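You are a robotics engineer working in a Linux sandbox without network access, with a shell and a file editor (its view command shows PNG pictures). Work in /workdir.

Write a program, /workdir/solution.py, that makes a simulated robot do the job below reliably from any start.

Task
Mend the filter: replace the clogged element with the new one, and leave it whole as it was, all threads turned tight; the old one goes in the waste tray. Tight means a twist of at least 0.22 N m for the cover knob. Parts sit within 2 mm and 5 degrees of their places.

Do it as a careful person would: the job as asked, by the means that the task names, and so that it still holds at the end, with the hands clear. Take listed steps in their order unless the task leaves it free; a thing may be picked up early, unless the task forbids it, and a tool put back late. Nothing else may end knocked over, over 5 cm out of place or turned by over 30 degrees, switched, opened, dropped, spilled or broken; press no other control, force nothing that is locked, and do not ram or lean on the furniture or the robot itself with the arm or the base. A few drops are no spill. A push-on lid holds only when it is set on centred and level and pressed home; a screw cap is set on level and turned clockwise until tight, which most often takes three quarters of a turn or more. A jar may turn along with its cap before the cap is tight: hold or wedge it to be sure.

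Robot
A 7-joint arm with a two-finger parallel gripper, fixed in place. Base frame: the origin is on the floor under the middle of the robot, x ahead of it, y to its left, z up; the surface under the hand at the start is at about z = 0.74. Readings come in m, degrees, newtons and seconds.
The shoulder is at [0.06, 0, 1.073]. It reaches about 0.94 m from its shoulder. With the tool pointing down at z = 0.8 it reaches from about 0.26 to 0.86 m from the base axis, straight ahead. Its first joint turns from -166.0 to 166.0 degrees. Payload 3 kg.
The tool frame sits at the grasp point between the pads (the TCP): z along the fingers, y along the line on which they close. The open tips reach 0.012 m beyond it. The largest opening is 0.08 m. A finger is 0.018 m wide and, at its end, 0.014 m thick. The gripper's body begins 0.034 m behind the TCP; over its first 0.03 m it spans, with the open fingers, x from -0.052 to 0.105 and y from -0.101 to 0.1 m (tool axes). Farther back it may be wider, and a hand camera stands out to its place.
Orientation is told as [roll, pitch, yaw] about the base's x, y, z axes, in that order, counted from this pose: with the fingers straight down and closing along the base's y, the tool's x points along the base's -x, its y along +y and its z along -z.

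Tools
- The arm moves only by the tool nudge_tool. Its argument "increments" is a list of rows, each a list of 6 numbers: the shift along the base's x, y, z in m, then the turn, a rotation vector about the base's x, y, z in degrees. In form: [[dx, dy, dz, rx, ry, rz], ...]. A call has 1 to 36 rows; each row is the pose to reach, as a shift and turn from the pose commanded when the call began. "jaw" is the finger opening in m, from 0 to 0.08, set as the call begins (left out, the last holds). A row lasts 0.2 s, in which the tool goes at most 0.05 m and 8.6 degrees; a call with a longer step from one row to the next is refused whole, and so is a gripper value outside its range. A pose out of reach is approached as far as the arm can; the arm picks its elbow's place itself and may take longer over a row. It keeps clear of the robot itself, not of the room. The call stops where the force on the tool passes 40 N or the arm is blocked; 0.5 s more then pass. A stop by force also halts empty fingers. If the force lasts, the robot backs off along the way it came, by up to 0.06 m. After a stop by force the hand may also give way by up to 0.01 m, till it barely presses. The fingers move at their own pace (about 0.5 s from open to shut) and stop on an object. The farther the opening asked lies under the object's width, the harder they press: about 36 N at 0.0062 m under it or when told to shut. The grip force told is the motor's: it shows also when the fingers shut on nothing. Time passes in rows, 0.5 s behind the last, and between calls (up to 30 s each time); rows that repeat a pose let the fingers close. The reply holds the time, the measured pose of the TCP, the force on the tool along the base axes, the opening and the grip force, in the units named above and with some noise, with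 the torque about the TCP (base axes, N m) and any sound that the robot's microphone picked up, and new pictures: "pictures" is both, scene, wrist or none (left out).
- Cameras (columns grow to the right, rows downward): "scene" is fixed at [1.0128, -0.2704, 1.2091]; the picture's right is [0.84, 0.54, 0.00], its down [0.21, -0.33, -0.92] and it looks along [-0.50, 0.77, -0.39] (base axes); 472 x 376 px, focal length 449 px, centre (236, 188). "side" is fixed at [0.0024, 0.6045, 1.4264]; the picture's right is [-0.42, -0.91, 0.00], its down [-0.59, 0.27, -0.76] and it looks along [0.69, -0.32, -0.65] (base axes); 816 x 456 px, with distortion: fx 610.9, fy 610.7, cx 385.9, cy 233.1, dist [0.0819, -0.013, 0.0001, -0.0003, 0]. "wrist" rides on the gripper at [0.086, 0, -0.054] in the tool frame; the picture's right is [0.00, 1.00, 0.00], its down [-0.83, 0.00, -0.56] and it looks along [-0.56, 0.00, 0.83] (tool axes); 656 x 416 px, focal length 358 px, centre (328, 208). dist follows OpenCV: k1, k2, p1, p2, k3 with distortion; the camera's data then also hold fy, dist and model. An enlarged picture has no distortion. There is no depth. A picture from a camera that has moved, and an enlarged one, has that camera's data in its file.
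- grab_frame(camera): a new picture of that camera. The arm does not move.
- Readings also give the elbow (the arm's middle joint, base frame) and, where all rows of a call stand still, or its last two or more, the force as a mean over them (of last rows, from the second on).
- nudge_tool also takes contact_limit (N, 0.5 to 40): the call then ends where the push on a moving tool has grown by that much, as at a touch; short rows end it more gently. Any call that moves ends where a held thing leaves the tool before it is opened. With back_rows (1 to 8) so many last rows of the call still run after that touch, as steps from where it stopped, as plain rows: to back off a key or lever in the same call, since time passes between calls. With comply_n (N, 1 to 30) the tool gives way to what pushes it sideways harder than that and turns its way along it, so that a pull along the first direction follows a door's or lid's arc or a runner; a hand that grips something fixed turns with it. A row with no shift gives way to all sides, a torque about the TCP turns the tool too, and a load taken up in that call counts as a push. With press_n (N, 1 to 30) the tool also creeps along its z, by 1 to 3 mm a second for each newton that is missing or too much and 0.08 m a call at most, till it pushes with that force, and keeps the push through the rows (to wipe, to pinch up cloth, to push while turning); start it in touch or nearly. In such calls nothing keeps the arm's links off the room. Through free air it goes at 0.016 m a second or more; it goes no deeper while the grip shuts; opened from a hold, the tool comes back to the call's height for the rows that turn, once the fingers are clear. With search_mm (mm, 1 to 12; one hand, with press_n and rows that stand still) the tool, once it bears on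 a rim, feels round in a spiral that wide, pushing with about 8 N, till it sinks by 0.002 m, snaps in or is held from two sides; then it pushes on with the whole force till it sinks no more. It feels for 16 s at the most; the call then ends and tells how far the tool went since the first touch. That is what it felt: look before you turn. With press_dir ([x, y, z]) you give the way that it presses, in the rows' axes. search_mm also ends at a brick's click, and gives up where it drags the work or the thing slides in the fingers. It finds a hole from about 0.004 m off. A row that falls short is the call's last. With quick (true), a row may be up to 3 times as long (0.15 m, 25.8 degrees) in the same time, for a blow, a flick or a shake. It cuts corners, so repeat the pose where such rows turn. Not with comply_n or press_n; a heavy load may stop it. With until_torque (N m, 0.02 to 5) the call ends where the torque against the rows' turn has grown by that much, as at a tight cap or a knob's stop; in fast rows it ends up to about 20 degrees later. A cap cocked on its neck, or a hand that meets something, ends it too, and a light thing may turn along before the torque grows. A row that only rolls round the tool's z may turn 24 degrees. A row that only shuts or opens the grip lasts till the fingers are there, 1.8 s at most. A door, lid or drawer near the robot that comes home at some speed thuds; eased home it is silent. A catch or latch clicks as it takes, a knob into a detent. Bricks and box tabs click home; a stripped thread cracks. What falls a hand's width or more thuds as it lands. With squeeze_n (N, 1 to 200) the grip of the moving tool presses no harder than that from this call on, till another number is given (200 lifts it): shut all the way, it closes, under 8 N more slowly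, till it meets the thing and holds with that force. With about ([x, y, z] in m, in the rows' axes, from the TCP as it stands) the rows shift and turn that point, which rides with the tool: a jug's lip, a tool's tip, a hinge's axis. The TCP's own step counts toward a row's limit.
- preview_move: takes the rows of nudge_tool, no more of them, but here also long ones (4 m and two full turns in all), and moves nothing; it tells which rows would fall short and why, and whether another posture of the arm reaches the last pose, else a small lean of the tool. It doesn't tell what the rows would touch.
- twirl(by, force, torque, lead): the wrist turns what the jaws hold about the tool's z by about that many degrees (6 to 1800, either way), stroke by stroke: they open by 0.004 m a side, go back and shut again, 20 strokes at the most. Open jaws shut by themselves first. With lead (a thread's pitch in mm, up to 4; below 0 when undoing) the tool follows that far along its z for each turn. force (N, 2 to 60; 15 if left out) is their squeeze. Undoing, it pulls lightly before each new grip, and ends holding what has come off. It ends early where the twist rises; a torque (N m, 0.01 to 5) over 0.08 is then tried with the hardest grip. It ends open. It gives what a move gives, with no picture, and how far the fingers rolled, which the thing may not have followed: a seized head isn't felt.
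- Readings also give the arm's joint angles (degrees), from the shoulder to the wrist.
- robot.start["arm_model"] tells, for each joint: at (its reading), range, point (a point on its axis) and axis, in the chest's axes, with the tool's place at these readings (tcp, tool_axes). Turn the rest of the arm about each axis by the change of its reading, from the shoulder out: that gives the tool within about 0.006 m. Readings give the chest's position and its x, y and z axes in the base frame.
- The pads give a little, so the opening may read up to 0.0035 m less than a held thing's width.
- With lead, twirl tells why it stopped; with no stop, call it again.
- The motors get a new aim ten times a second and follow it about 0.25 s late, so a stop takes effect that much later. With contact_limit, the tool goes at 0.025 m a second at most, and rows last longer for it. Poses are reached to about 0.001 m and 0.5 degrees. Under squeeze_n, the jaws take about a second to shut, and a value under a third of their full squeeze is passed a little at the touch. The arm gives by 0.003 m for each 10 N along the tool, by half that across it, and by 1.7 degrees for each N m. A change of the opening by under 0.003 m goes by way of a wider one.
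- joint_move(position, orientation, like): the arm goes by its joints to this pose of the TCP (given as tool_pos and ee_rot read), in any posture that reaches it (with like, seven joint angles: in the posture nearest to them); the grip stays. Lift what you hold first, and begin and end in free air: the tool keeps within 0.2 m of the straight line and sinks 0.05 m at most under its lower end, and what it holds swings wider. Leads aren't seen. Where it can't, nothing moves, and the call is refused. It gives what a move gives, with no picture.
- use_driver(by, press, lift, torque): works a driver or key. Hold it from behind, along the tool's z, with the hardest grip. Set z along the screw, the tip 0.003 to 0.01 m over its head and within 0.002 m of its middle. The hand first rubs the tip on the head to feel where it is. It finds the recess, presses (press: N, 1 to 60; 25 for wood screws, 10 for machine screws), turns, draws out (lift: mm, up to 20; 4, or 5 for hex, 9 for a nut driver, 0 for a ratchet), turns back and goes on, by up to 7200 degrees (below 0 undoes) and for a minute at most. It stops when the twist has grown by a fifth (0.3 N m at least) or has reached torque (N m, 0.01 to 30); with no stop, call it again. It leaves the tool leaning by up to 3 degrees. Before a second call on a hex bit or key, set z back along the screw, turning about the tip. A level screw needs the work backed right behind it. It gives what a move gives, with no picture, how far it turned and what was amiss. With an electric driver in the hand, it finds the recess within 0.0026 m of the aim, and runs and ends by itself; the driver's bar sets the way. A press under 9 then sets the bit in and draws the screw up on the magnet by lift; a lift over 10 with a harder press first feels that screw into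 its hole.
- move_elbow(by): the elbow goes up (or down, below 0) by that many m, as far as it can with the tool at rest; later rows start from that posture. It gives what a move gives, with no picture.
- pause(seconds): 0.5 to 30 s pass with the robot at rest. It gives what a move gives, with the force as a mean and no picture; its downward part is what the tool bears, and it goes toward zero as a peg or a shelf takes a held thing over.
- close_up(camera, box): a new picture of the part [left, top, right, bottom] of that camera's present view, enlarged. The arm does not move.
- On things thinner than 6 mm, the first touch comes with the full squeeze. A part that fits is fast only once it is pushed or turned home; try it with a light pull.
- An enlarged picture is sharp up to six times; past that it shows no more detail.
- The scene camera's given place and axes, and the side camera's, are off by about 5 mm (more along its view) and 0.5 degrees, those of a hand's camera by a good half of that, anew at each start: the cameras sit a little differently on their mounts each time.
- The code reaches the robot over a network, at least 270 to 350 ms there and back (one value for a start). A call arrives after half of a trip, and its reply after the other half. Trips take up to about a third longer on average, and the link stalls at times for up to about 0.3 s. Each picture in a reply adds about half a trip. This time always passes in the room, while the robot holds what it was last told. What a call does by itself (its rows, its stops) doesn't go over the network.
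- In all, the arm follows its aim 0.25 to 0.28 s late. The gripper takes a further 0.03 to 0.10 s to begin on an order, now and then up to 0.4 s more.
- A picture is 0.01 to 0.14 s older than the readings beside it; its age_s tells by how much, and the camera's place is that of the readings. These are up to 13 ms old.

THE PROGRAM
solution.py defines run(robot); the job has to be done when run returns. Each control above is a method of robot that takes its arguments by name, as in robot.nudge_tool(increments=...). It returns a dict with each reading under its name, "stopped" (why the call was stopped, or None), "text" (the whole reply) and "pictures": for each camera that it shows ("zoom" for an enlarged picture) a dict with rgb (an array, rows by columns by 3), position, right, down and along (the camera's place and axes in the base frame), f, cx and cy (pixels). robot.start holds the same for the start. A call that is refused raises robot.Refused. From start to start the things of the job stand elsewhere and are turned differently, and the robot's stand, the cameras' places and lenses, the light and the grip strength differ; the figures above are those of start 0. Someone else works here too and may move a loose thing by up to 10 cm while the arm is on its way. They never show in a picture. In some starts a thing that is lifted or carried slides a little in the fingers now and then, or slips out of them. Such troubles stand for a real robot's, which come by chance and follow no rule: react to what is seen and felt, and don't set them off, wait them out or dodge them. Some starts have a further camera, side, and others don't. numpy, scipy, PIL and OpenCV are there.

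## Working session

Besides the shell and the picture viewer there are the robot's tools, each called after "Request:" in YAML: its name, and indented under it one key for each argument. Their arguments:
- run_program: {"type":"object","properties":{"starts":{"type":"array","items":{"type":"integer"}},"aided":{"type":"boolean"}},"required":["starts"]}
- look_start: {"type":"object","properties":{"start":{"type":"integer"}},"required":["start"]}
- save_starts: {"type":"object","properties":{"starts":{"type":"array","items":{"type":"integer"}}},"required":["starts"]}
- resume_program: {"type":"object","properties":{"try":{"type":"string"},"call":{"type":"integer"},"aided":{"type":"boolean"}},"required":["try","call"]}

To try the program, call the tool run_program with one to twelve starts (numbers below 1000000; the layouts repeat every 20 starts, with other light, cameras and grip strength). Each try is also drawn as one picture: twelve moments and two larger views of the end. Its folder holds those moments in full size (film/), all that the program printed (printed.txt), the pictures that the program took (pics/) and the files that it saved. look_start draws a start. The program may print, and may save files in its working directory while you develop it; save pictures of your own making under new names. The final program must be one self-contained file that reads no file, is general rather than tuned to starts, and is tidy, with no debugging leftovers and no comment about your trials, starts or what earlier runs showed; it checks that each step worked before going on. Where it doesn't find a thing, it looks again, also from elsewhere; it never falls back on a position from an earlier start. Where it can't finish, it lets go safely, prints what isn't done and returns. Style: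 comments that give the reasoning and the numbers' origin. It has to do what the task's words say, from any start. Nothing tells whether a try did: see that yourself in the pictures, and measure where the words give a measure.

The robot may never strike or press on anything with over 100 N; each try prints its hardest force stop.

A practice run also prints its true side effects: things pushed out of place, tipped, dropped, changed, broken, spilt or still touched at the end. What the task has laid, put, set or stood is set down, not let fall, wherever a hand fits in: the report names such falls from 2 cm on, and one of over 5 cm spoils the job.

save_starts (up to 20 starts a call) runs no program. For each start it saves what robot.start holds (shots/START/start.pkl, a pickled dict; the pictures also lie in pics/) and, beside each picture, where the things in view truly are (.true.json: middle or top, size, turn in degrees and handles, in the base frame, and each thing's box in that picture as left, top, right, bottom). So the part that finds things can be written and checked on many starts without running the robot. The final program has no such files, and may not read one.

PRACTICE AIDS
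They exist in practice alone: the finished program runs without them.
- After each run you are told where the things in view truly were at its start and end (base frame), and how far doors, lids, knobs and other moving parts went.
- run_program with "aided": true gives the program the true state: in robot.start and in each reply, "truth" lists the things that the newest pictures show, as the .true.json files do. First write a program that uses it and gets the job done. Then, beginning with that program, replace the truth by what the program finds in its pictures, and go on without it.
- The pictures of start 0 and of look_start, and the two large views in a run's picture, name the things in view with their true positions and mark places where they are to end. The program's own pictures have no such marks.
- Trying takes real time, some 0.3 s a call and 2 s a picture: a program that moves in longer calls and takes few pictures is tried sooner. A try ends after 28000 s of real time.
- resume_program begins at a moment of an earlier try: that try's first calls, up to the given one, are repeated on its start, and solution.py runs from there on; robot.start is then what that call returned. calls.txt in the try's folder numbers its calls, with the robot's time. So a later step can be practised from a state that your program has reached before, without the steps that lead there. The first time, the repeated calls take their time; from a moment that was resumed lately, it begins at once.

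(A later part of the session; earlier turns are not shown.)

```bash
cd /workdir && cat src/c_vision.py
```

```text
# ------------------------------------------------------------------- seeing

# A part in plain view rates about 0.8, the same part taken the wrong way round
# up to 0.65, and clutter about 0.4.
SURE, FAIR, GOOD = 0.7, 0.58, 0.5


class View:
    """One picture.  mount is the camera's error of place and turn, in its own
    axes; hidden are clouds of points (the fingers) that block the view, and
    the well round the stud hides what is in it."""

    def __init__(self, picture, mount=np.zeros(6), hidden=(), stud=np.zeros(3)):
        self.picture, self.rgb = picture, picture["rgb"].astype(np.float32)
        self.f = picture["f"]
        self.centre = np.array([picture["cx"], picture["cy"]]) - 0.5
        self.hidden, self.stud = hidden, stud
        self.remount(mount)

    def remount(self, mount):
        given = unit(np.array([self.picture[k] for k in ("right", "down", "along")], float))
        self.eye = self.picture["position"] + mount[:3] @ given
        self.axes = Rotation.from_rotvec(-mount[3:]).as_matrix() @ given
        return self

    def own(self, points):
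        return (points - self.eye) @ self.axes.T

    def project(self, points):
        q = self.own(points)
        return q[..., :2] / np.maximum(q[..., 2:], 0.01) * self.f + self.centre

    def on_plane(self, pixels, z):
        """Where the pixels' lines of sight meet the level z."""
        xy = (np.asarray(pixels, float) - self.centre) / self.f
        rays = xy @ self.axes[:2] + self.axes[2]
        return self.eye + rays * (z - self.eye[2]) / np.minimum(rays[..., 2:], -1e-3)

    def pixel_size(self, point):
        return max(self.own(point)[2], 0.01) / self.f

    def sample(self, image, pixels, order=0):
        return map_coordinates(image, [pixels[..., 1], pixels[..., 0]], order=order)

    def cover_up(self, mask, points, value):
        hull = cv2.convexHull(np.round(self.project(points)).astype(np.int32))
        cv2.fillConvexPoly(mask, hull, value)

    @cached_property
    def clear(self):
        """1 where the picture shows the room and not the fingers."""
        mask = np.ones(self.rgb.shape[:2], np.float32)
        for points in self.hidden:
            self.cover_up(mask, points, 0)
        return cv2.erode(mask, np.ones((5, 5)), borderValue=0)

    @cached_property
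    def colours(self):
        """Masks by colour.  Most of any picture is grey bench or wall, so the
        median takes out the colour cast and the brightness."""
        smooth = cv2.GaussianBlur(self.rgb, (0, 0), 0.8) + 2
        plain = smooth[np.ptp(smooth, axis=2) < 0.3 * smooth.max(2)]
        r, g, b = np.moveaxis(smooth / np.median(plain, axis=0), 2, 0)
        top, low = np.maximum(np.maximum(r, g), b), np.minimum(np.minimum(r, g), b)
        warm = g > 1.6 * b
        masks = {"red": (r > 1.9 * g) & ~warm & (r > 0.3),
                 "orange": (r > 1.55 * g) & warm & (r > 0.6),
                 "yellow": (r > 0.95 * g) & (r < 1.45 * g) & (g > 1.9 * b) & (g > 0.15),
                 "green": (g > 1.25 * r) & (g > 1.05 * b) & (g > 0.2),
                 "paper": (low > 1.25) & (top < 1.35 * low),
                 "metal": (top < 1.45 * low) & (low > 0.35)}
        masks["dark"] = (top < 0.6) & ~masks["green"] & ~masks["yellow"] & ~masks["red"]
        masks["pleated"] = masks["dark"] | masks["yellow"]
        return {name: mask.astype(np.float32) * self.clear for name, mask in masks.items()}

    @cached_property
    def gradients(self):
        """Structure tensor of the log picture, so that shade does not weaken
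        an edge: its sum, and the two parts that turn with twice the angle."""
        image = cv2.GaussianBlur(np.log(self.rgb + 20), (0, 0), 0.8)
        gx, gy = cv2.Sobel(image, -1, 1, 0) / 8, cv2.Sobel(image, -1, 0, 1) / 8
        xx, yy, xy = (gx * gx).mean(2), (gy * gy).mean(2), (gx * gy).mean(2)
        return xx + yy, xx - yy, 2 * xy

    @cached_property
    def faint(self):
        """The weakest slope that counts as an edge: well over the grain."""
        return max(0.010, 2.5 * float(np.sqrt(np.median(self.gradients[0]))))

    @cached_property
    def edge_map(self):
        """0..1 per pixel on thinned edges, and their normals' doubled angle."""
        total, c, s = self.gradients
        slope, doubled = np.sqrt(total), np.arctan2(s, c)
        v, u = np.indices(total.shape, dtype=np.float32)
        du, dv = np.cos(doubled / 2), np.sin(doubled / 2)
        ridge = self.clear > 0
        for side in (1, -1):
            ridge &= slope >= cv2.remap(slope, u + side * du, v + side * dv, cv2.INTER_LINEAR)
        return ridge * np.clip(slope / self.faint - 0.5, 0, 1), doubled

    def near_edges(self, slack):
        """For 12 directions: is such an edge within slack pixels?"""
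        strength, doubled = self.edge_map
        disc = cv2.getStructuringElement(cv2.MORPH_ELLIPSE, (2 * slack + 1,) * 2)
        along = [strength * (np.cos(doubled - k * np.pi / 6) > 0.8) for k in range(12)]
        return np.stack([cv2.GaussianBlur(cv2.dilate(a.astype(np.float32), disc), (0, 0), slack / 2)
                         for a in along])

    def edge_offsets(self, pixels, normals, reach):
        """From each pixel along its normal to the likeliest edge of that
        direction: the offset in pixels, and a weight (0 with no edge)."""
        steps = np.arange(-reach - 1, reach + 1.01, 0.5)
        line = pixels[:, None] + normals[:, None] * steps[:, None]
        total, c, s = (self.sample(g, line, 1) for g in self.gradients)
        nx, ny = normals[:, :1], normals[:, 1:]
        across = (total + c * (nx * nx - ny * ny) + 2 * s * nx * ny) / 2
        slope = np.sqrt(np.maximum(across, 0))
        before, here, after = slope[:, :-2], slope[:, 1:-1], slope[:, 2:]
        peak = (here >= before) & (here > after) & (across > 0.8 * total)[:, 1:-1]
        offset = steps[1:-1] + 0.25 * (before - after) / np.minimum(before - 2 * here + after, -1e-9)
        weight = peak * np.clip(here / self.faint - 0.5, 0, 1) * (abs(offset) <= reach)
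        weight = weight * self.sample(self.clear, line[:, 1:-1])
        best = (weight * here ** 0.25 * np.exp(-(offset / reach) ** 2)).argmax(1)
        rows = np.arange(len(best))
        return np.where(weight[rows, best] > 0, offset[rows, best], 0), weight[rows, best]


def facing_eye(mid, axis, eye):
    """The part's axes with x towards the eye, and the eye's x and z in them."""
    above = np.sum((eye - mid) * axis, -1)
    level = eye - mid - above[..., None] * axis + 1e-7
    x = unit(level)
    return np.stack([x, np.cross(axis, x), axis + 0 * x], -2), np.linalg.norm(level, axis=-1), above


def outline(part, pose, view):
    """Edge points in the part's own axes, their pixels and their normals."""
    axes, out, above = facing_eye(*pose, view.eye)
    local, tangents = part.edges(out, above, 1.5 * MM)
    x, y, z = (pose.mid + local @ axes - view.stud).T
    shown = (np.hypot(x, y) > 0.025) | (z > WELL_RIM)
    local, tangents = local[shown], tangents[shown]
    points = pose.mid + local @ axes
    pixels = view.project(points)
    way = unit(view.project(points + MM * tangents @ axes) - pixels)
    return local, pixels, np.c_[-way[:, 1], way[:, 0]]


def quality(part, pose, view):
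    """0..1: how well a pose explains a picture.  Half of its outline has to
    be in view, to lie on edges, and to enclose the part's colour."""
    _, pixels, normals = outline(part, pose, view)
    shown = view.sample(view.clear, pixels) > 0
    if shown.sum() < 20:
        return 0.0
    reach = max(1.3, 0.5 * MM / view.pixel_size(pose.mid))
    edges = view.edge_offsets(pixels[shown], normals[shown], reach)[1].mean()
    score = min(1, shown.mean() / 0.5) * edges
    if np.linalg.norm(pose.mid - view.eye) < 0.13:
        return score    # at the fingers edges are enough, and colours are mirrored
    inside = np.zeros_like(view.clear)
    cv2.fillConvexPoly(inside, cv2.convexHull(pixels.astype(np.int32)), 1)
    inside = inside * view.clear > 0
    # Both elements have black ends; only the new one shows yellow pleats.
    yellow = view.colours["yellow"][inside].mean()
    if part is NEW and yellow < 0.04 or part is OLD and yellow > 0.08:
        return 0.0
    return score * min(1, view.colours[part.colour][inside].mean() / 0.65)


def refine(part, pose, views, slack, may_tilt=True):
    """Slide the model onto the pictures' edges, from up to slack away."""
    def moved(x):       # x counts in 5 mm and 0.1 rad, the changes to expect
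        turn = 0.1 * may_tilt * x[3:]
        return Pose(pose.mid + 5 * MM * x[:3], unit(pose.axis + np.cross(turn, pose.axis)))

    def misfit(x, matches):
        trial, errors = moved(x), [x]
        for view, local, targets, normals, weight in matches:
            pixels = view.project(trial.mid + local @ facing_eye(*trial, view.eye)[0])
            errors.append(np.sum((pixels - targets) * normals, 1) * weight)
        return np.concatenate(errors)

    x = np.zeros(6)
    for narrowing in (1, 0.7, 0.5, 0.35, 0.25, 0.2):
        matches = []
        for view in views:
            reach = max(1.5, slack * narrowing / view.pixel_size(pose.mid))
            local, pixels, normals = outline(part, moved(x), view)
            offset, weight = view.edge_offsets(pixels, normals, reach)
            matches.append((view, local, pixels + normals * offset[:, None], normals, weight * 3 / reach))
        x = least_squares(misfit, x, args=(matches,), loss="cauchy", max_nfev=6).x
    return moved(x)


def rank(part, mids, axes, view, slack, keep):
    """The best few of many poses, none of them close to a better one."""
    size = view.pixel_size(mids.mean(0))
    near = view.near_edges(max(1, round(slack / size)))
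    frames, out, above = facing_eye(mids, axes, view.eye)
    # Poses seen under the same angle (in steps of 10 degrees) share an outline.
    angle = np.round(np.degrees(np.arctan2(above, out)) / 10)
    scores = np.zeros(len(mids))
    for a in np.unique(angle):
        group = np.flatnonzero(angle == a)
        local, tangents = part.edges(np.median(out[group]), np.median(above[group]), 5 * MM)
        for some in np.array_split(group, len(group) // 2000 + 1):
            points = mids[some, None] + local @ frames[some]
            pixels = view.project(points)
            way = view.project(points + MM * tangents @ frames[some]) - pixels
            k = np.round(np.arctan2(way[..., 0], -way[..., 1]) * 12 / np.pi).astype(int) % 12
            u, v = (np.clip(np.round(pixels[..., i]).astype(int), 0, near.shape[2 - i] - 1) for i in (0, 1))
            shown = view.clear[v, u]
            scores[some] = (near[k, v, u] * shown).sum(1) / np.maximum(shown.sum(1), 0.5 * len(local))
    best = []
    while len(best) < keep and scores.max() > 0:
        i = scores.argmax()
        best.append(Pose(mids[i], axes[i]))
        scores[(np.linalg.norm(mids - mids[i], axis=1) < 3 * slack) & (axes @ axes[i] > 0.9)] = 0
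    return best


def near(part, pose, view, spread, may_tilt=True, least=GOOD):
    """The part's pose within spread of where it is expected, or None."""
    sight, right = unit(pose.mid - view.eye), view.axes[0]
    steps = np.linspace(-spread, spread, 15)
    mids = pose.mid + grid(steps, steps, steps[3::4]) @ [right, np.cross(sight, right), sight]
    leans = np.radians([-12, 0, 12] if may_tilt else [0])
    axes = Rotation.from_rotvec(np.outer(leans, right)).apply(pose.axis)
    starts = rank(part, np.tile(mids, (len(axes), 1)), axes.repeat(len(mids), 0), view, spread / 10, 4)
    fits = [refine(part, start, [view], spread / 6, may_tilt) for start in [pose] + starts]
    scores = [quality(part, fit, view) for fit in fits]
    return fits[np.argmax(scores)] if max(scores) > least else None


def directions(tilts):
    """Axes at these tilts from straight up, 15 degrees apart all round."""
    return np.vstack([circle(math.sin(t), math.cos(t), max(1, round(24 * math.sin(t))))
                      for t in np.radians(tilts)])


def scattered(part, view, floor, tilts):
    """Every pose resting on a level that the colours and edges leave open."""
    size = view.pixel_size(view.on_plane(view.centre, floor))
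    k = max(3, int(part.radius / size))
    likely = cv2.blur(view.colours[part.colour], (k, k)) > 0.5
    # A round outline of radius k, in a window 3 k wide, covers 0.7 / k of it.
    likely &= cv2.blur(view.edge_map[0].astype(np.float32), (3 * k, 3 * k)) > 0.6 / k
    if part is NEW:
        likely &= cv2.blur(view.colours["yellow"], (2 * k, 2 * k)) > 0.03
    step = max(2, round(4 * MM / size))
    pixels = np.argwhere(likely[::step, ::step])[:, ::-1] * step
    axes = directions(tilts)
    mids = np.vstack([view.on_plane(pixels, floor + part.extent(axis)) for axis in axes])
    return mids, axes.repeat(len(pixels), 0)


def filter_spots(view):
    """Places where a red knob stands over a green plate, the likeliest first.
    The leaflet shows such a thing too, but with paper all round it."""
    def share(colour, radius, z):
        pixels = view.project(spots[:, None] + circle(radius, z, 16))
        return view.sample(view.colours[colour], pixels).mean(1)

    head = KNOB.seat + KNOB.waist
    spots = view.on_plane(np.argwhere(view.colours["red"])[::3, ::-1], BENCH + head) - UP * head
    scores = (share("red", 0.014, head) * share("green", 0.042, 0.008)
              * (1 - 0.7 * share("paper", 0.1, 0)) * (np.hypot(*spots.T[:2]) < 0.95))
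    found = []
    while len(found) < 2 and scores.max(initial=0) > 0.12:
        near_best = np.linalg.norm(spots - spots[scores.argmax()], axis=1) < 0.06
        found.append(spots[near_best & (scores > 0.9 * scores.max())].mean(0))
        scores[near_best] = 0
    return found


def calibrate(sightings, stud):
    """The hand camera's mount and the stud's foot, such that knob and cover
    stand on that stud.  A sighting holds a part's middle in the view's axes."""
    def misfit(x):
        errors = [x[:3] / (3 * MM), x[3:6] / math.radians(0.3)]     # as the task gives them
        for part, seen, view in sightings:
            q = view.remount(x[:6]).own(part.standing(x[6:], x[8] + part.seat).mid)
            # A fit is good to 0.4 pixels across the view and to 1 % along it.
            errors += [(q[:2] / q[2] - seen[:2] / seen[2]) * view.f / 0.4, [(q[2] / seen[2] - 1) / 0.01]]
        return np.concatenate(errors)

    x = least_squares(misfit, np.r_[np.zeros(6), stud], x_scale=MM, loss="soft_l1").x
    return x[:6], x[6:]


def rectangle(points):
    """Middle, yaw of the long side and half sizes of the box round points."""
    middle, sides, yaw = cv2.minAreaRect(points[:, :2].astype(np.float32))
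    return np.array(middle), yaw + 90 * (sides[0] < sides[1]), np.sort(sides)[::-1] / 2


def plate_facing(view, stud):
    """The heading across the plate's pipes that leads away from the robot."""
    points = view.on_plane(np.argwhere(view.colours["green"])[:, ::-1], stud[2] + 0.008)
    yaw = rectangle(points[np.linalg.norm(points - stud, axis=1) < 0.09])[1] + 90
    return wrap(yaw if heading(yaw) @ stud > 0 else yaw + 180)


def tray_outline(view, bench):
    """The rectangle round the largest orange patch, or None."""
    mask = cv2.morphologyEx(view.colours["orange"].astype(np.uint8), cv2.MORPH_CLOSE, np.ones((7, 7)))
    patches = cv2.findContours(mask, cv2.RETR_EXTERNAL, cv2.CHAIN_APPROX_SIMPLE)[0]
    if not patches:
        return None
    box = rectangle(view.on_plane(max(patches, key=cv2.contourArea)[:, 0], bench + 0.7 * TRAY_RIM))
    return box if box[2][0] > 0.025 else None      # the brass nuts are smaller


def leaflet_foot(view, stud, facing):
    """The ends of the edge on which the leaflet stands, right one first, or
    None.  The view looks along facing, so that edge is the paper's topmost."""
    # A sharp step in brightness tells the paper from a well lit patch of bench.
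    grey = view.rgb.mean(2)
    steps = (grey[4:] > 1.3 * grey[:-4]) & (view.colours["paper"][4:] * view.colours["metal"][:-4] > 0)
    points = view.on_plane(np.argwhere(steps)[:, ::-1] + [0, 2], stud[2])
    points = points[np.linalg.norm(points - stud, axis=1) < 0.5]
    lines = []
    for yaw in facing + np.arange(-40, 41, 1.0):
        ahead = (points - stud) @ heading(yaw)
        counts = [(abs(ahead - d) < 3 * MM).sum() for d in np.arange(0.06, 0.4, 3 * MM)]
        lines.append((max(counts), yaw, 0.06 + 3 * MM * np.argmax(counts)))
    _, yaw, distance = max(lines)
    ahead, left, _ = level_axes(yaw) @ (points - stud).T
    left = left[abs(ahead - distance) < 4 * MM]
    if len(left) < 200:      # some 3 pixels a column, so about 7 cm of edge
        return None
    return [stud + [distance, end, 0] @ level_axes(yaw) for end in np.percentile(left, [1, 99])]
```

```bash
cd /workdir && cat src/d_hand.py
```

```text
# ----------------------------------------------------------------- the hand

PALM = 0.034            # the gripper's body begins this far behind the TCP
LOWEST = 0.017          # TCP over the bench that keeps leaning fingertips clear
LEANS = (-33, 55)       # beyond these pitches the body meets the bench first
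SQUEEZE = 30            # the most that every gripper gives
TOUCH = 4               # well over the noise of the force reading


def orientation(yaw, pitch):
    """From fingers down: pitch lifts the camera, which then looks along yaw."""
    return Rotation.from_euler("yz", [pitch, yaw], degrees=True)


def tool_axes(turn):
    return turn.apply(np.diag([-1.0, 1.0, -1.0]))


def finger_boxes(opening):
    """(lowest, highest) corners in tool axes: the tips, then their shanks."""
    return [np.sort([[-x, side * (opening / 2 + inner), back], [x, side * (opening / 2 + outer), front]], 0)
            for x, inner, outer, back, front in ((0.009, 0, 0.015, -0.012, 0.012),
                                                 (0.011, 0.003, 0.027, -PALM, -0.008))
            for side in (1, -1)]


def clearance(place, turn, opening, points):
    """The hand's distance from the nearest of the points, negative inside."""
    palm = [[-0.035, -0.101, -0.25], [0.035, 0.101, -PALM]]
    camera = [[-0.052, -0.06, -0.25], [0.105, 0.06, -0.04]]
    boxes = np.array(finger_boxes(opening) + [palm, camera])
    local = ((points - place) @ tool_axes(turn).T)[:, None]
    gaps = np.maximum(boxes[:, 0] - local, local - boxes[:, 1])
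    return (np.linalg.norm(np.maximum(gaps, 0), axis=2) + np.minimum(gaps.max(2), 0)).min(initial=1)


class Hand:
    """Moves to absolute poses.  The robot takes steps from the pose that it
    was last told, which it doesn't report, so that aim is tracked here."""

    def __init__(self, robot):
        self.robot, self.reading = robot, robot.start
        self.mount = np.zeros(6)
        self.held_width = None
        self.aim, self.aim_turn = self.place, self.turn
        _, self.pitch, self.yaw = self.reading["ee_rot"]

    @property
    def place(self):
        return np.array(self.reading["tool_pos"])

    @property
    def turn(self):
        return Rotation.from_euler("xyz", self.reading["ee_rot"], degrees=True)

    def call(self, control, **arguments):
        """Returns why the call was stopped, or an empty text."""
        self.reading = getattr(self.robot, control)(**arguments)
        stopped = self.reading["stopped"] or ""
        # The joints stick by about 1 mm, so making up the whole error would
        # hunt; half of it a call settles.  A large error means a stop.
        error = self.place - self.aim
        self.aim = self.aim + error * (1 if stopped or np.linalg.norm(error) > 5 * MM else 0.5)
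        if (self.turn * self.aim_turn.inv()).magnitude() > math.radians(0.7):
            self.aim_turn = self.turn
        if self.held_width and self.reading["width"] < self.held_width / 2:
            raise Dropped
        if self.held_width and "left the tool" in stopped:
            raise Dropped
        return stopped

    def swing(self, place, yaw):
        """The shortest turn to yaw that keeps the last joint off its stops."""
        low, high = self.robot.start["arm_model"]["range"][6]
        roll = self.reading["joint angles"][6] + wrap(bearing(place) - bearing(self.aim))
        short = wrap(yaw - self.yaw)
        ways = [short] if abs(short) < 10 else [short, short - math.copysign(360, short)]
        return min(ways, key=lambda way: max(low + 25 - (roll - way), roll - way - high + 25, 0))

    def move(self, place, yaw=None, pitch=None, pace=0.03, touch=None):
        """Go straight there, pace a row; False if stopped or out of reach."""
        start, from_yaw, from_pitch = self.aim, self.yaw, self.pitch
        swing = 0 if yaw is None else self.swing(place, yaw)
        nod = 0 if pitch is None else pitch - from_pitch
        count = math.ceil(max(np.linalg.norm(place - start) / pace, math.hypot(swing, nod) / 6.5, 1))
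        # 26 rows keep a call's turn under the half turn where its sense is lost.
        for shares in np.array_split(np.arange(1, count + 1) / count, math.ceil(count / 26)):
            places = start + np.outer(shares, place - start)
            turns = [orientation(from_yaw + s * swing, from_pitch + s * nod) for s in shares]
            rows = [[*(p - self.aim), *(t * self.aim_turn.inv()).as_rotvec(degrees=True)]
                    for p, t in zip(places, turns)]
            self.aim, self.aim_turn = places[-1], turns[-1]
            self.yaw, self.pitch = from_yaw + shares[-1] * swing, from_pitch + shares[-1] * nod
            try:
                limit = {"contact_limit": touch} if touch else {}
                stopped = self.call("nudge_tool", increments=np.array(rows).tolist(), **limit)
            finally:
                if (self.aim_turn * turns[-1].inv()).magnitude() > math.radians(3):
                    _, self.pitch, self.yaw = self.reading["ee_rot"]
            if stopped or "out of reach" in self.reading["text"]:
                return False
        return True

    def rise(self, z, touch=None):
        return self.aim[2] > z - 2 * MM or self.move(at_height(self.aim, z), pace=0.015, touch=touch)

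    def reaches(self, place, yaw, pitch):
        """Whether the arm gets there by way of 0.1 m above it."""
        turns = [orientation(self.yaw + s * self.swing(place, yaw), self.pitch + s * (pitch - self.pitch))
                 for s in (1 / 3, 2 / 3, 1, 1)]
        over = place + 0.1 * UP - self.aim
        rows = [[*shift, *(t * self.aim_turn.inv()).as_rotvec(degrees=True)]
                for shift, t in zip((over / 3, 2 * over / 3, over, place - self.aim), turns)]
        return "fall short" not in self.robot.preview_move(increments=np.array(rows).tolist())["text"]

    def stay(self, rows=3, **arguments):
        return self.call("nudge_tool", increments=[[0.0] * 6] * rows, **arguments)

    def open(self, opening=0.08):
        self.held_width = None
        if abs(self.reading["width"] - opening) > 2 * MM:
            self.stay(jaw=opening)

    def shut(self, width):
        """Grip; False if what is between the fingers isn't that wide."""
        self.stay(5, jaw=0, squeeze_n=SQUEEZE)
        # The pads give, so the opening may read up to 3.5 mm under the width.
        if abs(self.reading["width"] - width) < 4 * MM:
            self.held_width = width
        return self.held_width is not None

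    def twirl(self, **arguments):
        self.held_width = None
        stopped = self.call("twirl", **arguments)
        self.aim, self.aim_turn, self.yaw = self.place, self.turn, self.reading["ee_rot"][2]
        return stopped

    def look(self, stud, past_fingers=True):
        picture = self.robot.grab_frame(camera="wrist")["pictures"]["wrist"]
        fingers = [self.place + grid(*box.T) @ tool_axes(self.turn)
                   for box in finger_boxes(self.reading["width"]) if past_fingers]
        return View(picture, self.mount, fingers, stud)

    def camera_offset(self, distance, yaw, pitch):
        """From a point to the TCP, for the point to show at that distance a
        little over the picture's middle, clear of the fingers and their load."""
        camera, sight = np.array([0.086, 0, -0.054]), np.array([-0.47, 0, 0.88])
        return -(camera + distance * sight) @ tool_axes(orientation(yaw, pitch))
```

```bash
cd /workdir && sed -n 1,330p src/e_job.py
```

```text
# ------------------------------------------------------------------ the job

TRIES = 8
TIGHT = 0.35            # N m: 0.22 is asked for, and the reading is good to 0.05


def opening_for(part):
    return min(0.08, 2 * part.radius + 0.02)


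def rest_pitch(part, angle):
    """The hand's pitch for setting down a part that sits in the fingers at
    this angle, and a cost that grows with the handling still to come."""
    rests = {0: 0, 180: 0 if part.reversible else 80, 90: 40, -90: 40}
    if part is OLD:
        rests = dict.fromkeys(rests, 0)     # it may lie in the tray
    options = []
    for rest, cost in rests.items():
        wanted = wrap(rest - angle)
        pitch = float(np.clip(wanted, *LEANS))
        # The knob topples soonest, at 27 degrees; this allows half of that.
        options.append((cost + 3 * abs(wanted - pitch) + 0.02 * abs(pitch), pitch))
    return min(options)


class Job:
    def __init__(self, robot):
        self.robot, self.hand = robot, Hand(robot)
        self.stud = np.array([0, 0, BENCH])     # its axis, at the bench's level
        self.facing = 0.0
        self.leaflet = self.tray = None
        self.poses = {}         # where each part was last seen
        self.seats = {}         # where each sat in the filter, seen from the grip
        self.grip = None        # the held part's pose in the tool's axes

    @property
    def bench(self):
        return self.stud[2]

    # -- keeping clear

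    def on_stud(self, pose):
        return apart(pose.mid, self.stud) < 0.012

    def seated(self, part, pose, tolerance=1.5 * MM):
        return (apart(pose.mid, self.stud) < 2 * MM and min(tilt(pose.axis), 180 - tilt(pose.axis)) < 5
                and abs(pose.mid[2] - self.seats[part][2]) < tolerance)

    def leaflet_points(self):
        if not self.leaflet:
            return np.zeros((0, 3))
        right, left = self.leaflet
        slope = heading(bearing(left - right) - 90) * LEAFLET_DEPTH + UP * LEAFLET_HEIGHT
        # Its ends may have been out of view, so it is taken half as wide again.
        shares = grid(np.linspace(-0.25, 1.25, 60), np.linspace(0, 1, 40))
        return right + shares @ [left - right, slope]

    def under_leaflet(self, points):
        if not self.leaflet:
            return np.zeros(len(points), bool)
        right, left = self.leaflet
        along, towards, _ = level_axes(bearing(left - right)) @ (points - right).T
        return (towards < 0) & (along > 0) & (along < apart(left, right))

    def obstacles(self, part):
        """Points on everything known, but for this part."""
        clouds = [self.stud + BASE @ level_axes(self.facing), self.leaflet_points()]
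        if part not in self.poses or not self.on_stud(self.poses[part]):
            clouds.append(self.stud + STUD)
        if self.tray:
            middle, yaw = self.tray
            (a, b), z = TRAY_HALF, [TRAY_RIM]
            rim = np.vstack([grid(span(a), [-b, b], z), grid([-a, a], span(b), z)])
            clouds.append(middle + rim @ level_axes(yaw))
        return np.vstack(clouds + [other.surface(pose) for other, pose in self.poses.items() if other is not part])

    def travel(self, place, yaw, pitch=0):
        """Up, across and down, but no lower than clears the whole filter."""
        hand = self.hand
        # Fingertips 3 cm over the knob, or a load 2 cm over the stud: twice
        # what it slides.  A load that is tipped on the way sweeps lower.
        safe = self.bench + KNOB.seat + KNOB.height + 0.042
        if self.grip:
            part, pose = self.load()
            hang = hand.place[2] - part.bottom(pose) + 0.015 * (abs(pitch - hand.pitch) > 10)
            safe = self.bench + STUD_TOP + 0.02 + max(hang, LOWEST)
        hand.rise(safe)
        return hand.move(at_height(place, max(place[2], safe)), yaw, pitch)

    # -- looking

    def look_at(self, point, distance, yaw=None, pitch=0):
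        yaw = self.facing if yaw is None else yaw
        place = point + self.hand.camera_offset(distance, yaw, pitch)
        radius = math.hypot(*place[:2])
        place[:2] *= np.clip(radius, 0.33, 0.79) / radius       # well inside the reach
        while clearance(place, orientation(yaw, pitch), 0.08, self.leaflet_points()) < 0.025:
            place += 0.01 * (UP - heading(self.facing))
        self.travel(place, yaw, pitch)
        return self.hand.look(self.stud)

    def search_views(self, centre):
        """A wide view of a place, then views round it, then from aside."""
        for ahead, left, swing in ((0, 0, 0), (0, 0.22, 0), (0, -0.22, 0), (-0.18, 0, 0),
                                   (0, 0, 70), (0, 0, -70), (-0.1, 0.35, 0), (-0.1, -0.35, 0)):
            spot = at_height(centre, self.bench) + [ahead, left, 0] @ level_axes(self.facing)
            yield self.look_at(spot, 0.32, self.facing + swing)

    def find_filter(self):
        def rough_places():
            for camera in ("wrist", "scene"):
                yield from filter_spots(View(self.robot.start["pictures"][camera]))
            for self.facing in (0, 40, -40, 80, -80):
                yield from filter_spots(self.look_at(at_height(0.6 * heading(self.facing), BENCH), 0.45))

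        for rough in rough_places():
            self.facing = bearing(rough)
            # From this height the hand passes over the leaflet, not yet found.
            survey = self.look_at(rough + 0.04 * UP, 0.38)
            if any(self.measure_filter(survey, spot) for spot in filter_spots(survey)[:1]):
                return
        raise Stuck("the filter wasn't found")

    def measure_filter(self, survey, stud):
        """Look at it from all sides; that calibrates the hand camera too."""
        def sight(view, spread):     # the knob hides a third of the cover
            poses = {part: near(part, part.standing(stud, stud[2] + part.seat), view, spread, False, least)
                     for part, least in ((KNOB, GOOD), (COVER, 0.8 * GOOD))}
            return [(part, view.own(pose.mid), view) for part, pose in poses.items() if pose]

        sightings = sight(survey, 0.015)
        if not sightings:
            return False
        self.facing = plate_facing(survey, stud)
        self.leaflet = leaflet_foot(survey, stud, self.facing)
        for swing, pitch in ((0, 0), (70, 0), (-70, 0), (0, -35)):
            view = self.look_at(stud + 0.08 * UP, 0.17, self.facing + swing, pitch)
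            sightings += sight(view, 0.012)
            mount, stud = calibrate(sightings, stud)
            self.hand.mount = mount
        if len(sightings) < 6:
            self.hand.mount = np.zeros(6)
            return False
        self.stud = stud
        for part in (KNOB, COVER, OLD):
            self.poses[part] = part.standing(stud, self.bench + part.seat)
        return True

    def find_tray(self):
        start = self.tray[0] if self.tray else self.stud
        for view in self.search_views(start):
            for _ in range(3):      # aim at what shows of it, till all of it does
                box = tray_outline(view, self.bench)
                if box is None:
                    break
                middle = at_height(box[0], self.bench)
                if np.all(abs(box[2] - TRAY_HALF - 0.005) < 0.015):
                    self.tray = middle, box[1]
                    return
                view = self.look_at(middle, 0.3)
        raise Stuck("the waste tray wasn't found")

    def guesses(self, part, view, floor, tilts):
        """Poses that explain one view, the best first."""
        mids, axes = scattered(part, view, floor, tilts)
        free = ~self.under_leaflet(mids) & (np.linalg.norm(mids - self.stud, axis=1) < 0.7)
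        starts = rank(part, mids[free], axes[free], view, 3 * MM, 8) if free.any() else []
        # It may also hang on the stud, at any height and askew.
        mids = self.stud + grid([0], [0], np.arange(part.seat, 0.1, 3 * MM) + part.height / 2)
        axes = directions([0, 12, 25, 180])
        starts += rank(part, np.tile(mids, (len(axes), 1)), axes.repeat(len(mids), 0), view, 3 * MM, 2)
        fits = [refine(part, start, [view], 4 * MM) for start in starts]
        rated = sorted(((quality(part, fit, view), fit) for fit in fits), key=lambda r: -r[0])
        return [fit for score, fit in rated if score > GOOD]

    def confirm(self, part, guesses, view):
        """One view leaves the distance open, and which end is which; a second
        one from aside settles both."""
        rivals = [guess for guess in guesses if apart(guess.mid, guesses[0].mid) < 0.04][:3]
        if not part.reversible:
            rivals.append(Pose(rivals[0].mid, -rivals[0].axis))
        yaw = self.hand.yaw
        for swing in (50, -50):
            views = [view, self.look_at(rivals[0].mid, 0.18, yaw + swing)]
            poses = [near(part, guess, views[1], 0.02) for guess in rivals]
            poses = [refine(part, pose, views, 3 * MM) for pose in poses if pose]
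            scores = [np.mean([quality(part, pose, v) for v in views]) for pose in poses]
            if max(scores, default=0) > FAIR:
                return poses[np.argmax(scores)]
        return None

    def search(self, part, centre):
        for view in self.search_views(centre):
            # Standing or lying on the bench first, then leaning on something.
            for floor, tilts in ((0, (0, 90, 180)), (0.012, range(15, 180, 15))):
                tilts = [t for t in tilts if t <= 90 or not part.reversible]
                guesses = self.guesses(part, view, self.bench + floor, tilts)
                pose = guesses and self.confirm(part, guesses, view)
                if pose:
                    return pose
        raise Stuck(f"the {part.name} wasn't found")

    def locate(self, part):
        """Look where the part was last, and search if it isn't there."""
        last = self.poses.get(part)
        least = FAIR if part.reversible else SURE
        pose = last and near(part, last, self.look_at(last.mid, 0.18), 0.01, least=least)
        pose = pose or self.search(part, last.mid if last else self.stud)
        if part.reversible and pose.axis[2] < 0:
            pose = Pose(pose.mid, -pose.axis)
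        self.poses[part] = pose
        return pose

    # -- picking up and putting down

    def load(self):
        """The held part, and its pose as the last look at it gives it."""
        part, (mid, axis) = self.grip
        axes = tool_axes(self.hand.turn)
        return part, Pose(self.hand.place + mid @ axes, axis @ axes)

    def note_grip(self, part, pose):
        axes = tool_axes(self.hand.turn)
        self.grip = part, Pose(axes @ (pose.mid - self.hand.place), axes @ pose.axis)

    def check_grip(self):
        """Look at the held part, which may have slid; None if it isn't made out."""
        part, expected = self.load()
        view = self.hand.look(self.stud, past_fingers=False)
        pose = near(part, expected, view, 0.008) or near(part, expected, view, 0.018)
        if pose:
            self.note_grip(part, pose)
        return pose

    def grip_angle(self):
        """The held part's lean when the fingers point straight down."""
        axis = self.grip[1].axis
        angle = math.degrees(math.atan2(-axis[0], -axis[2]))
        return angle if abs(angle) > 2 else 0       # the fit is good to 1 degree

    def release(self):
        part, self.poses[part] = self.load()
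        self.grip = None
        self.hand.open(opening_for(part))

    def grip_place(self, part, pose, yaw, pitch):
        in_line = abs(lean(pose.axis, yaw) - pitch) < 10
        height = part.grip_at if in_line else part.waist
        if part is OLD and not self.on_stud(pose):
            height = min(height, part.height - 0.01)
        place = pose.mid + pose.axis * (height - part.height / 2)
        back = -tool_axes(orientation(yaw, pitch))[2]
        behind = (pose.mid - place) @ back + part.extent(pose.axis, back)
        place = place + back * max(0, behind - PALM + 0.005)
        floor = STUD_TOP - PALM + 0.003 if self.on_stud(pose) else LOWEST
        return at_height(place, max(place[2], self.bench + floor))

    def plan_grip(self, part, pose):
        """(yaw, pitch, opening) that has room and leaves the least to do."""
        off_level = min(tilt(pose.axis), 180 - tilt(pose.axis))
        if self.on_stud(pose) and off_level < 6:
            return self.facing, 0, opening_for(part)
        # The pads have to meet the round side, so the axis lies between them.
        yaws = self.facing + np.arange(0, 360, 15) if off_level < 6 else bearing(pose.axis) + np.array([0, 180])
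        points = self.obstacles(part)
        points = points[np.linalg.norm(points - pose.mid, axis=1) < 0.25]
        plans = []
        for yaw in yaws:
            angle = lean(pose.axis, yaw) if off_level > 6 else 180 * round(tilt(pose.axis) / 180)
            for pitch in {0, -15, 20, 40, *LEANS, np.clip(angle, *LEANS)}:
                place = self.grip_place(part, pose, yaw, pitch)
                cost = rest_pitch(part, angle - pitch)[0] + 0.03 * abs(wrap(yaw - self.facing)) + 0.1 * abs(pitch)
                cost += 10 * (part is not OLD and abs(angle - pitch) > 5)       # needs a second grip
                for extra, opening in ((0, opening_for(part)), (3, 2 * part.radius + 0.008)):
                    room = clearance(place, orientation(yaw, pitch), opening, points)
                    plans.append((cost + extra + max(0, 8 - room / MM) ** 2, yaw, pitch, opening))
        for _, yaw, pitch, opening in sorted(plans)[:60]:
            if self.hand.reaches(self.grip_place(part, pose, yaw, pitch), yaw, pitch):
                return yaw, pitch, opening
        raise Stuck(f"the {part.name} is out of reach")

    def grasp(self, part, pose):
        """Shut the fingers on a part, if it is still there when they come."""
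        hand = self.hand
        yaw, pitch, opening = self.plan_grip(part, pose)
        hand.open(opening)
        place = self.grip_place(part, pose, yaw, pitch)
        self.travel(place, yaw, pitch)
        if not all(hand.move(place + above * UP, pace=0.005, touch=TOUCH) for above in (0.03, 0.012, 0)):
            if hand.place[2] > place[2] + 4 * MM:
                return False
        pose = near(part, pose, hand.look(self.stud, past_fingers=False), 0.008)
        if not pose:
            return False
        place = self.grip_place(part, pose, yaw, pitch)
        if np.linalg.norm(place - hand.place) > 1.5 * MM:
            hand.move(place, pace=0.002, touch=TOUCH)
        if not hand.shut(2 * part.radius):
            hand.open(opening)
            return False
        self.note_grip(part, pose)
        self.poses[part] = self.check_grip() or pose
        return True

    def unscrew(self):
        """A call makes about 2.5 turns, and the thread has about 6."""
        self.grip = None
        for _ in range(7):
            if "come off" in self.hand.twirl(by=-1800, force=SQUEEZE, lead=-THREAD_LEAD):
                if not self.hand.shut(2 * KNOB.radius):
                    return False
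                self.note_grip(KNOB, Pose(self.hand.place - UP * (KNOB.grip_at - KNOB.height / 2), UP))
                return True
        raise Stuck("the knob doesn't come off")

    def pick_up(self, part, pose):
        hand = self.hand
        if not self.grasp(part, pose):
            return False
        self.seats.setdefault(part, self.poses[part].mid)
        if part is KNOB and self.on_stud(pose) and not self.unscrew():
            return False
        # The heaviest part weighs about 1 N; at 12 N something holds it.
        clear = self.bench + STUD_TOP + 0.02 - part.bottom(self.load()[1])
        if not hand.rise(hand.place[2] + clear, touch=12):
            self.release()
            return False
        self.check_grip()
        return True
```

```bash
cd /workdir && sed -n 331,800p src/e_job.py
```

```text
    def well_held(self):
        """In line with the fingers, and at least 5 mm of it between them."""
        part, (mid, _) = self.grip
        height = part.height / 2 + mid[2]
        return abs(self.grip_angle()) < 8 and part.grip_at - 6 * MM < height < part.grip_at + 0.011

    def take(self, part, pose):
        """Pick a part up so that it can be fitted.  Otherwise it is stood in
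        the open, nearer to upright, for the next try."""
        if not self.pick_up(part, pose):
            return False
        if self.well_held():
            return True
        self.park()
        return False

    def set_down(self, spot, yaw, pitch):
        """Lower the held part onto a level place; False if it met something else."""
        hand = self.hand
        offset = self.grip[1].mid @ tool_axes(orientation(yaw, pitch))
        self.travel(spot - offset, yaw, pitch)
        for above, pace in ((0.015, 0.005), (-0.005, 0.002), (-0.005, 0.002)):
            self.check_grip()
            part, pose = self.load()
            gap = part.bottom(pose) - spot[2]
            if not hand.move(hand.aim - UP * (gap - above), pace=pace, touch=TOUCH):
                self.check_grip()
                # The fingertips may land first, with the part just over the ground.
                if part.bottom(self.load()[1]) - spot[2] < 6 * MM:
                    self.release()
                    return True
        return False

    def park(self):
        """Stand the held part on free bench, before the filter if there is room."""
        part = self.grip[0]
        pitch = rest_pitch(part, self.grip_angle())[1]
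        del self.poses[part]
        points = self.obstacles(part)
        plans = []
        # The bench goes on for some 0.25 m before the filter.
        for ahead, left in grid([-0.11, -0.135, -0.16], np.arange(-0.24, 0.25, 0.04)):
            spot = self.stud + [ahead, left, 0] @ level_axes(self.facing)
            close = points[np.linalg.norm(points - spot, axis=1) < 0.25]
            gap = np.hypot(*(close - spot).T[:2]).min(initial=1) - part.radius
            for swing in (0, 90, -90, 180):
                room = clearance(spot + part.waist * UP, orientation(self.facing + swing, pitch), 0.08, close)
                cost = (100 * apart(spot, self.stud) + 0.02 * abs(swing)
                        + max(0, 20 - room / MM) + max(0, 45 - gap / MM) + 100 * self.in_tray(spot, 0))
                plans.append((cost, ahead, left, self.facing + swing))
        tried = []
        for _, ahead, left, yaw in sorted(plans)[:60]:
            spot = self.stud + [ahead, left, 0] @ level_axes(self.facing)
            if all(apart(spot, t) > 0.06 for t in tried) and self.hand.reaches(spot + part.waist * UP, yaw, pitch):
                if self.set_down(spot, yaw, pitch):
                    return
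                tried.append(spot)
        raise Stuck(f"there is no room to put the {part.name} down")

    def in_tray(self, point, margin):
        middle, yaw = self.tray
        return bool(np.all(abs(level_axes(yaw) @ (point - middle))[:2] < TRAY_HALF - margin))

    # -- the steps; each is one try, and tells whether it worked

    def prepare(self):
        self.hand.open()
        self.find_filter()
        self.locate(NEW)
        self.find_tray()
        return True

    def put_aside(self, part):
        if not self.pick_up(part, self.locate(part)):
            return False
        self.park()
        return not self.on_stud(self.locate(part))

    def discard(self):
        if not self.pick_up(OLD, self.locate(OLD)):
            return False
        self.seats[NEW] = self.seats[OLD]
        for _ in range(3):
            self.find_tray()
            middle, _ = self.tray
            # Its near half, if the middle is at the end of the reach.
            inward = np.clip(math.hypot(*middle[:2]) - 0.8, 0, 0.025)
            spot = middle - inward * heading(bearing(middle)) + UP * TRAY_FLOOR
            yaw, pitch = bearing(middle), rest_pitch(OLD, self.grip_angle())[1]
            # Leaning out gains reach; the element rights itself from up to 39 degrees.
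            leans = [p for p in pitch - np.arange(0, 21, 5) if self.hand.reaches(spot + UP * OLD.height, yaw, p)]
            if leans and self.set_down(spot, yaw, leans[0]):
                return self.in_waste()
        self.park()
        return False

    def in_waste(self):
        self.find_tray()
        return self.in_tray(self.locate(OLD).mid, 0.01)

    def lower_onto_stud(self, part):
        """Bring the held part down in line with where it, or its like, sat."""
        hand = self.hand

        def place_for(foot):
            mid = at_height(self.seats[part], self.seats[part][2] + foot - part.seat)
            return mid - self.grip[1].mid @ tool_axes(orientation(self.facing, pitch))

        def home():
            return hand.place[2] < max(place_for(rest)[2], lowest) + 2 * MM

        pitch = -self.grip_angle()
        rest = THREAD_START if part is KNOB else part.seat
        lowest = self.bench + STUD_TOP - PALM + 2 * MM      # the palm stays off the stud
        self.travel(place_for(STUD_TOP), self.facing, pitch)
        # Short steps down, since each one takes out half of the arm's error.
        for above in (0.015, 0.01, 0.006, 0.003):
            if above in (0.015, 0.006):
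                self.check_grip()
            if not hand.move(place_for(part.entry + above), pace=0.004, touch=TOUCH):
                return False
        goal = place_for(rest - 3 * MM)
        hand.move(at_height(goal, max(goal[2], lowest)), pace=0.002, touch=TOUCH)
        if not home():      # on a chamfer: push on, and give way to the side
            hand.stay(8, press_n=8, comply_n=2)
        if not home():      # on the rim: feel for the hole
            hand.stay(press_n=10, search_mm=4)
        self.check_grip()
        return home()

    def fit(self, part):
        pose = self.locate(part)
        if self.fitted(part, pose):
            return True
        if not self.take(part, pose):
            return False
        for _ in range(3):
            if self.lower_onto_stud(part):
                self.release()
                return self.fitted(part, self.locate(part))
        self.park()
        return False

    def fitted(self, part, pose):
        if part is KNOB:
            return self.on_stud(pose) and tilt(pose.axis) < 8 and part.bottom(pose) < self.bench + STUD_TOP - 3 * MM
        return self.seated(part, pose, 2 * MM)

    def tighten(self):
        """Run the knob down.  A twist that comes with the knob still high is a
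        crossed thread or a part askew, so the knob then comes off again."""
        if not self.fit(KNOB) or not self.grasp(KNOB, self.poses[KNOB]):
            return False
        self.hand.stay(press_n=4)
        self.grip = None
        twisted = any("torque asked for" in self.hand.twirl(by=1800, force=20, lead=THREAD_LEAD, torque=TIGHT)
                      for _ in range(5))
        self.hand.open()
        if self.seated(KNOB, self.locate(KNOB)):
            return twisted
        if self.put_aside(KNOB):
            self.persist(self.fit, COVER)
        return False

    def check_waste(self):
        return self.in_waste() or self.discard()

    def persist(self, step, *arguments):
        for _ in range(TRIES):
            try:
                if step(*arguments):
                    return
            except Dropped:
                part, pose = self.load()
                print(f"The {part.name} slipped out of the fingers; looking for it.")
                self.release()
                self.poses[part] = self.search(part, pose.mid)
        raise Stuck(f"it didn't work in {TRIES} tries")

    def withdraw(self):
        """Put down what is held, and take the hand clear."""
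        try:
            if self.grip:
                self.park()
        except (Dropped, Stuck):
            self.hand.move(at_height(self.hand.aim, self.bench + LOWEST), pace=0.003, touch=TOUCH)
        self.hand.open()
        self.hand.rise(self.bench + 0.25)


def run(robot):
    job = Job(robot)
    steps = [("find the filter, the new element and the tray", job.prepare),
             ("undo the knob", job.put_aside, KNOB),
             ("take the cover off", job.put_aside, COVER),
             ("put the clogged element in the tray", job.discard),
             ("fit the new element", job.fit, NEW),
             ("fit the cover", job.fit, COVER),
             ("screw the knob on tight", job.tighten),
             ("see that the clogged element is still in the tray", job.check_waste)]
    try:
        while steps:
            job.persist(*steps[0][1:])
            print(f"Done: {steps.pop(0)[0]}.")
    except (Stuck, robot.Refused) as trouble:
        print(f"Stopped, as {trouble}. Not done: {'; '.join(step[0] for step in steps)}.")
    job.withdraw()
```

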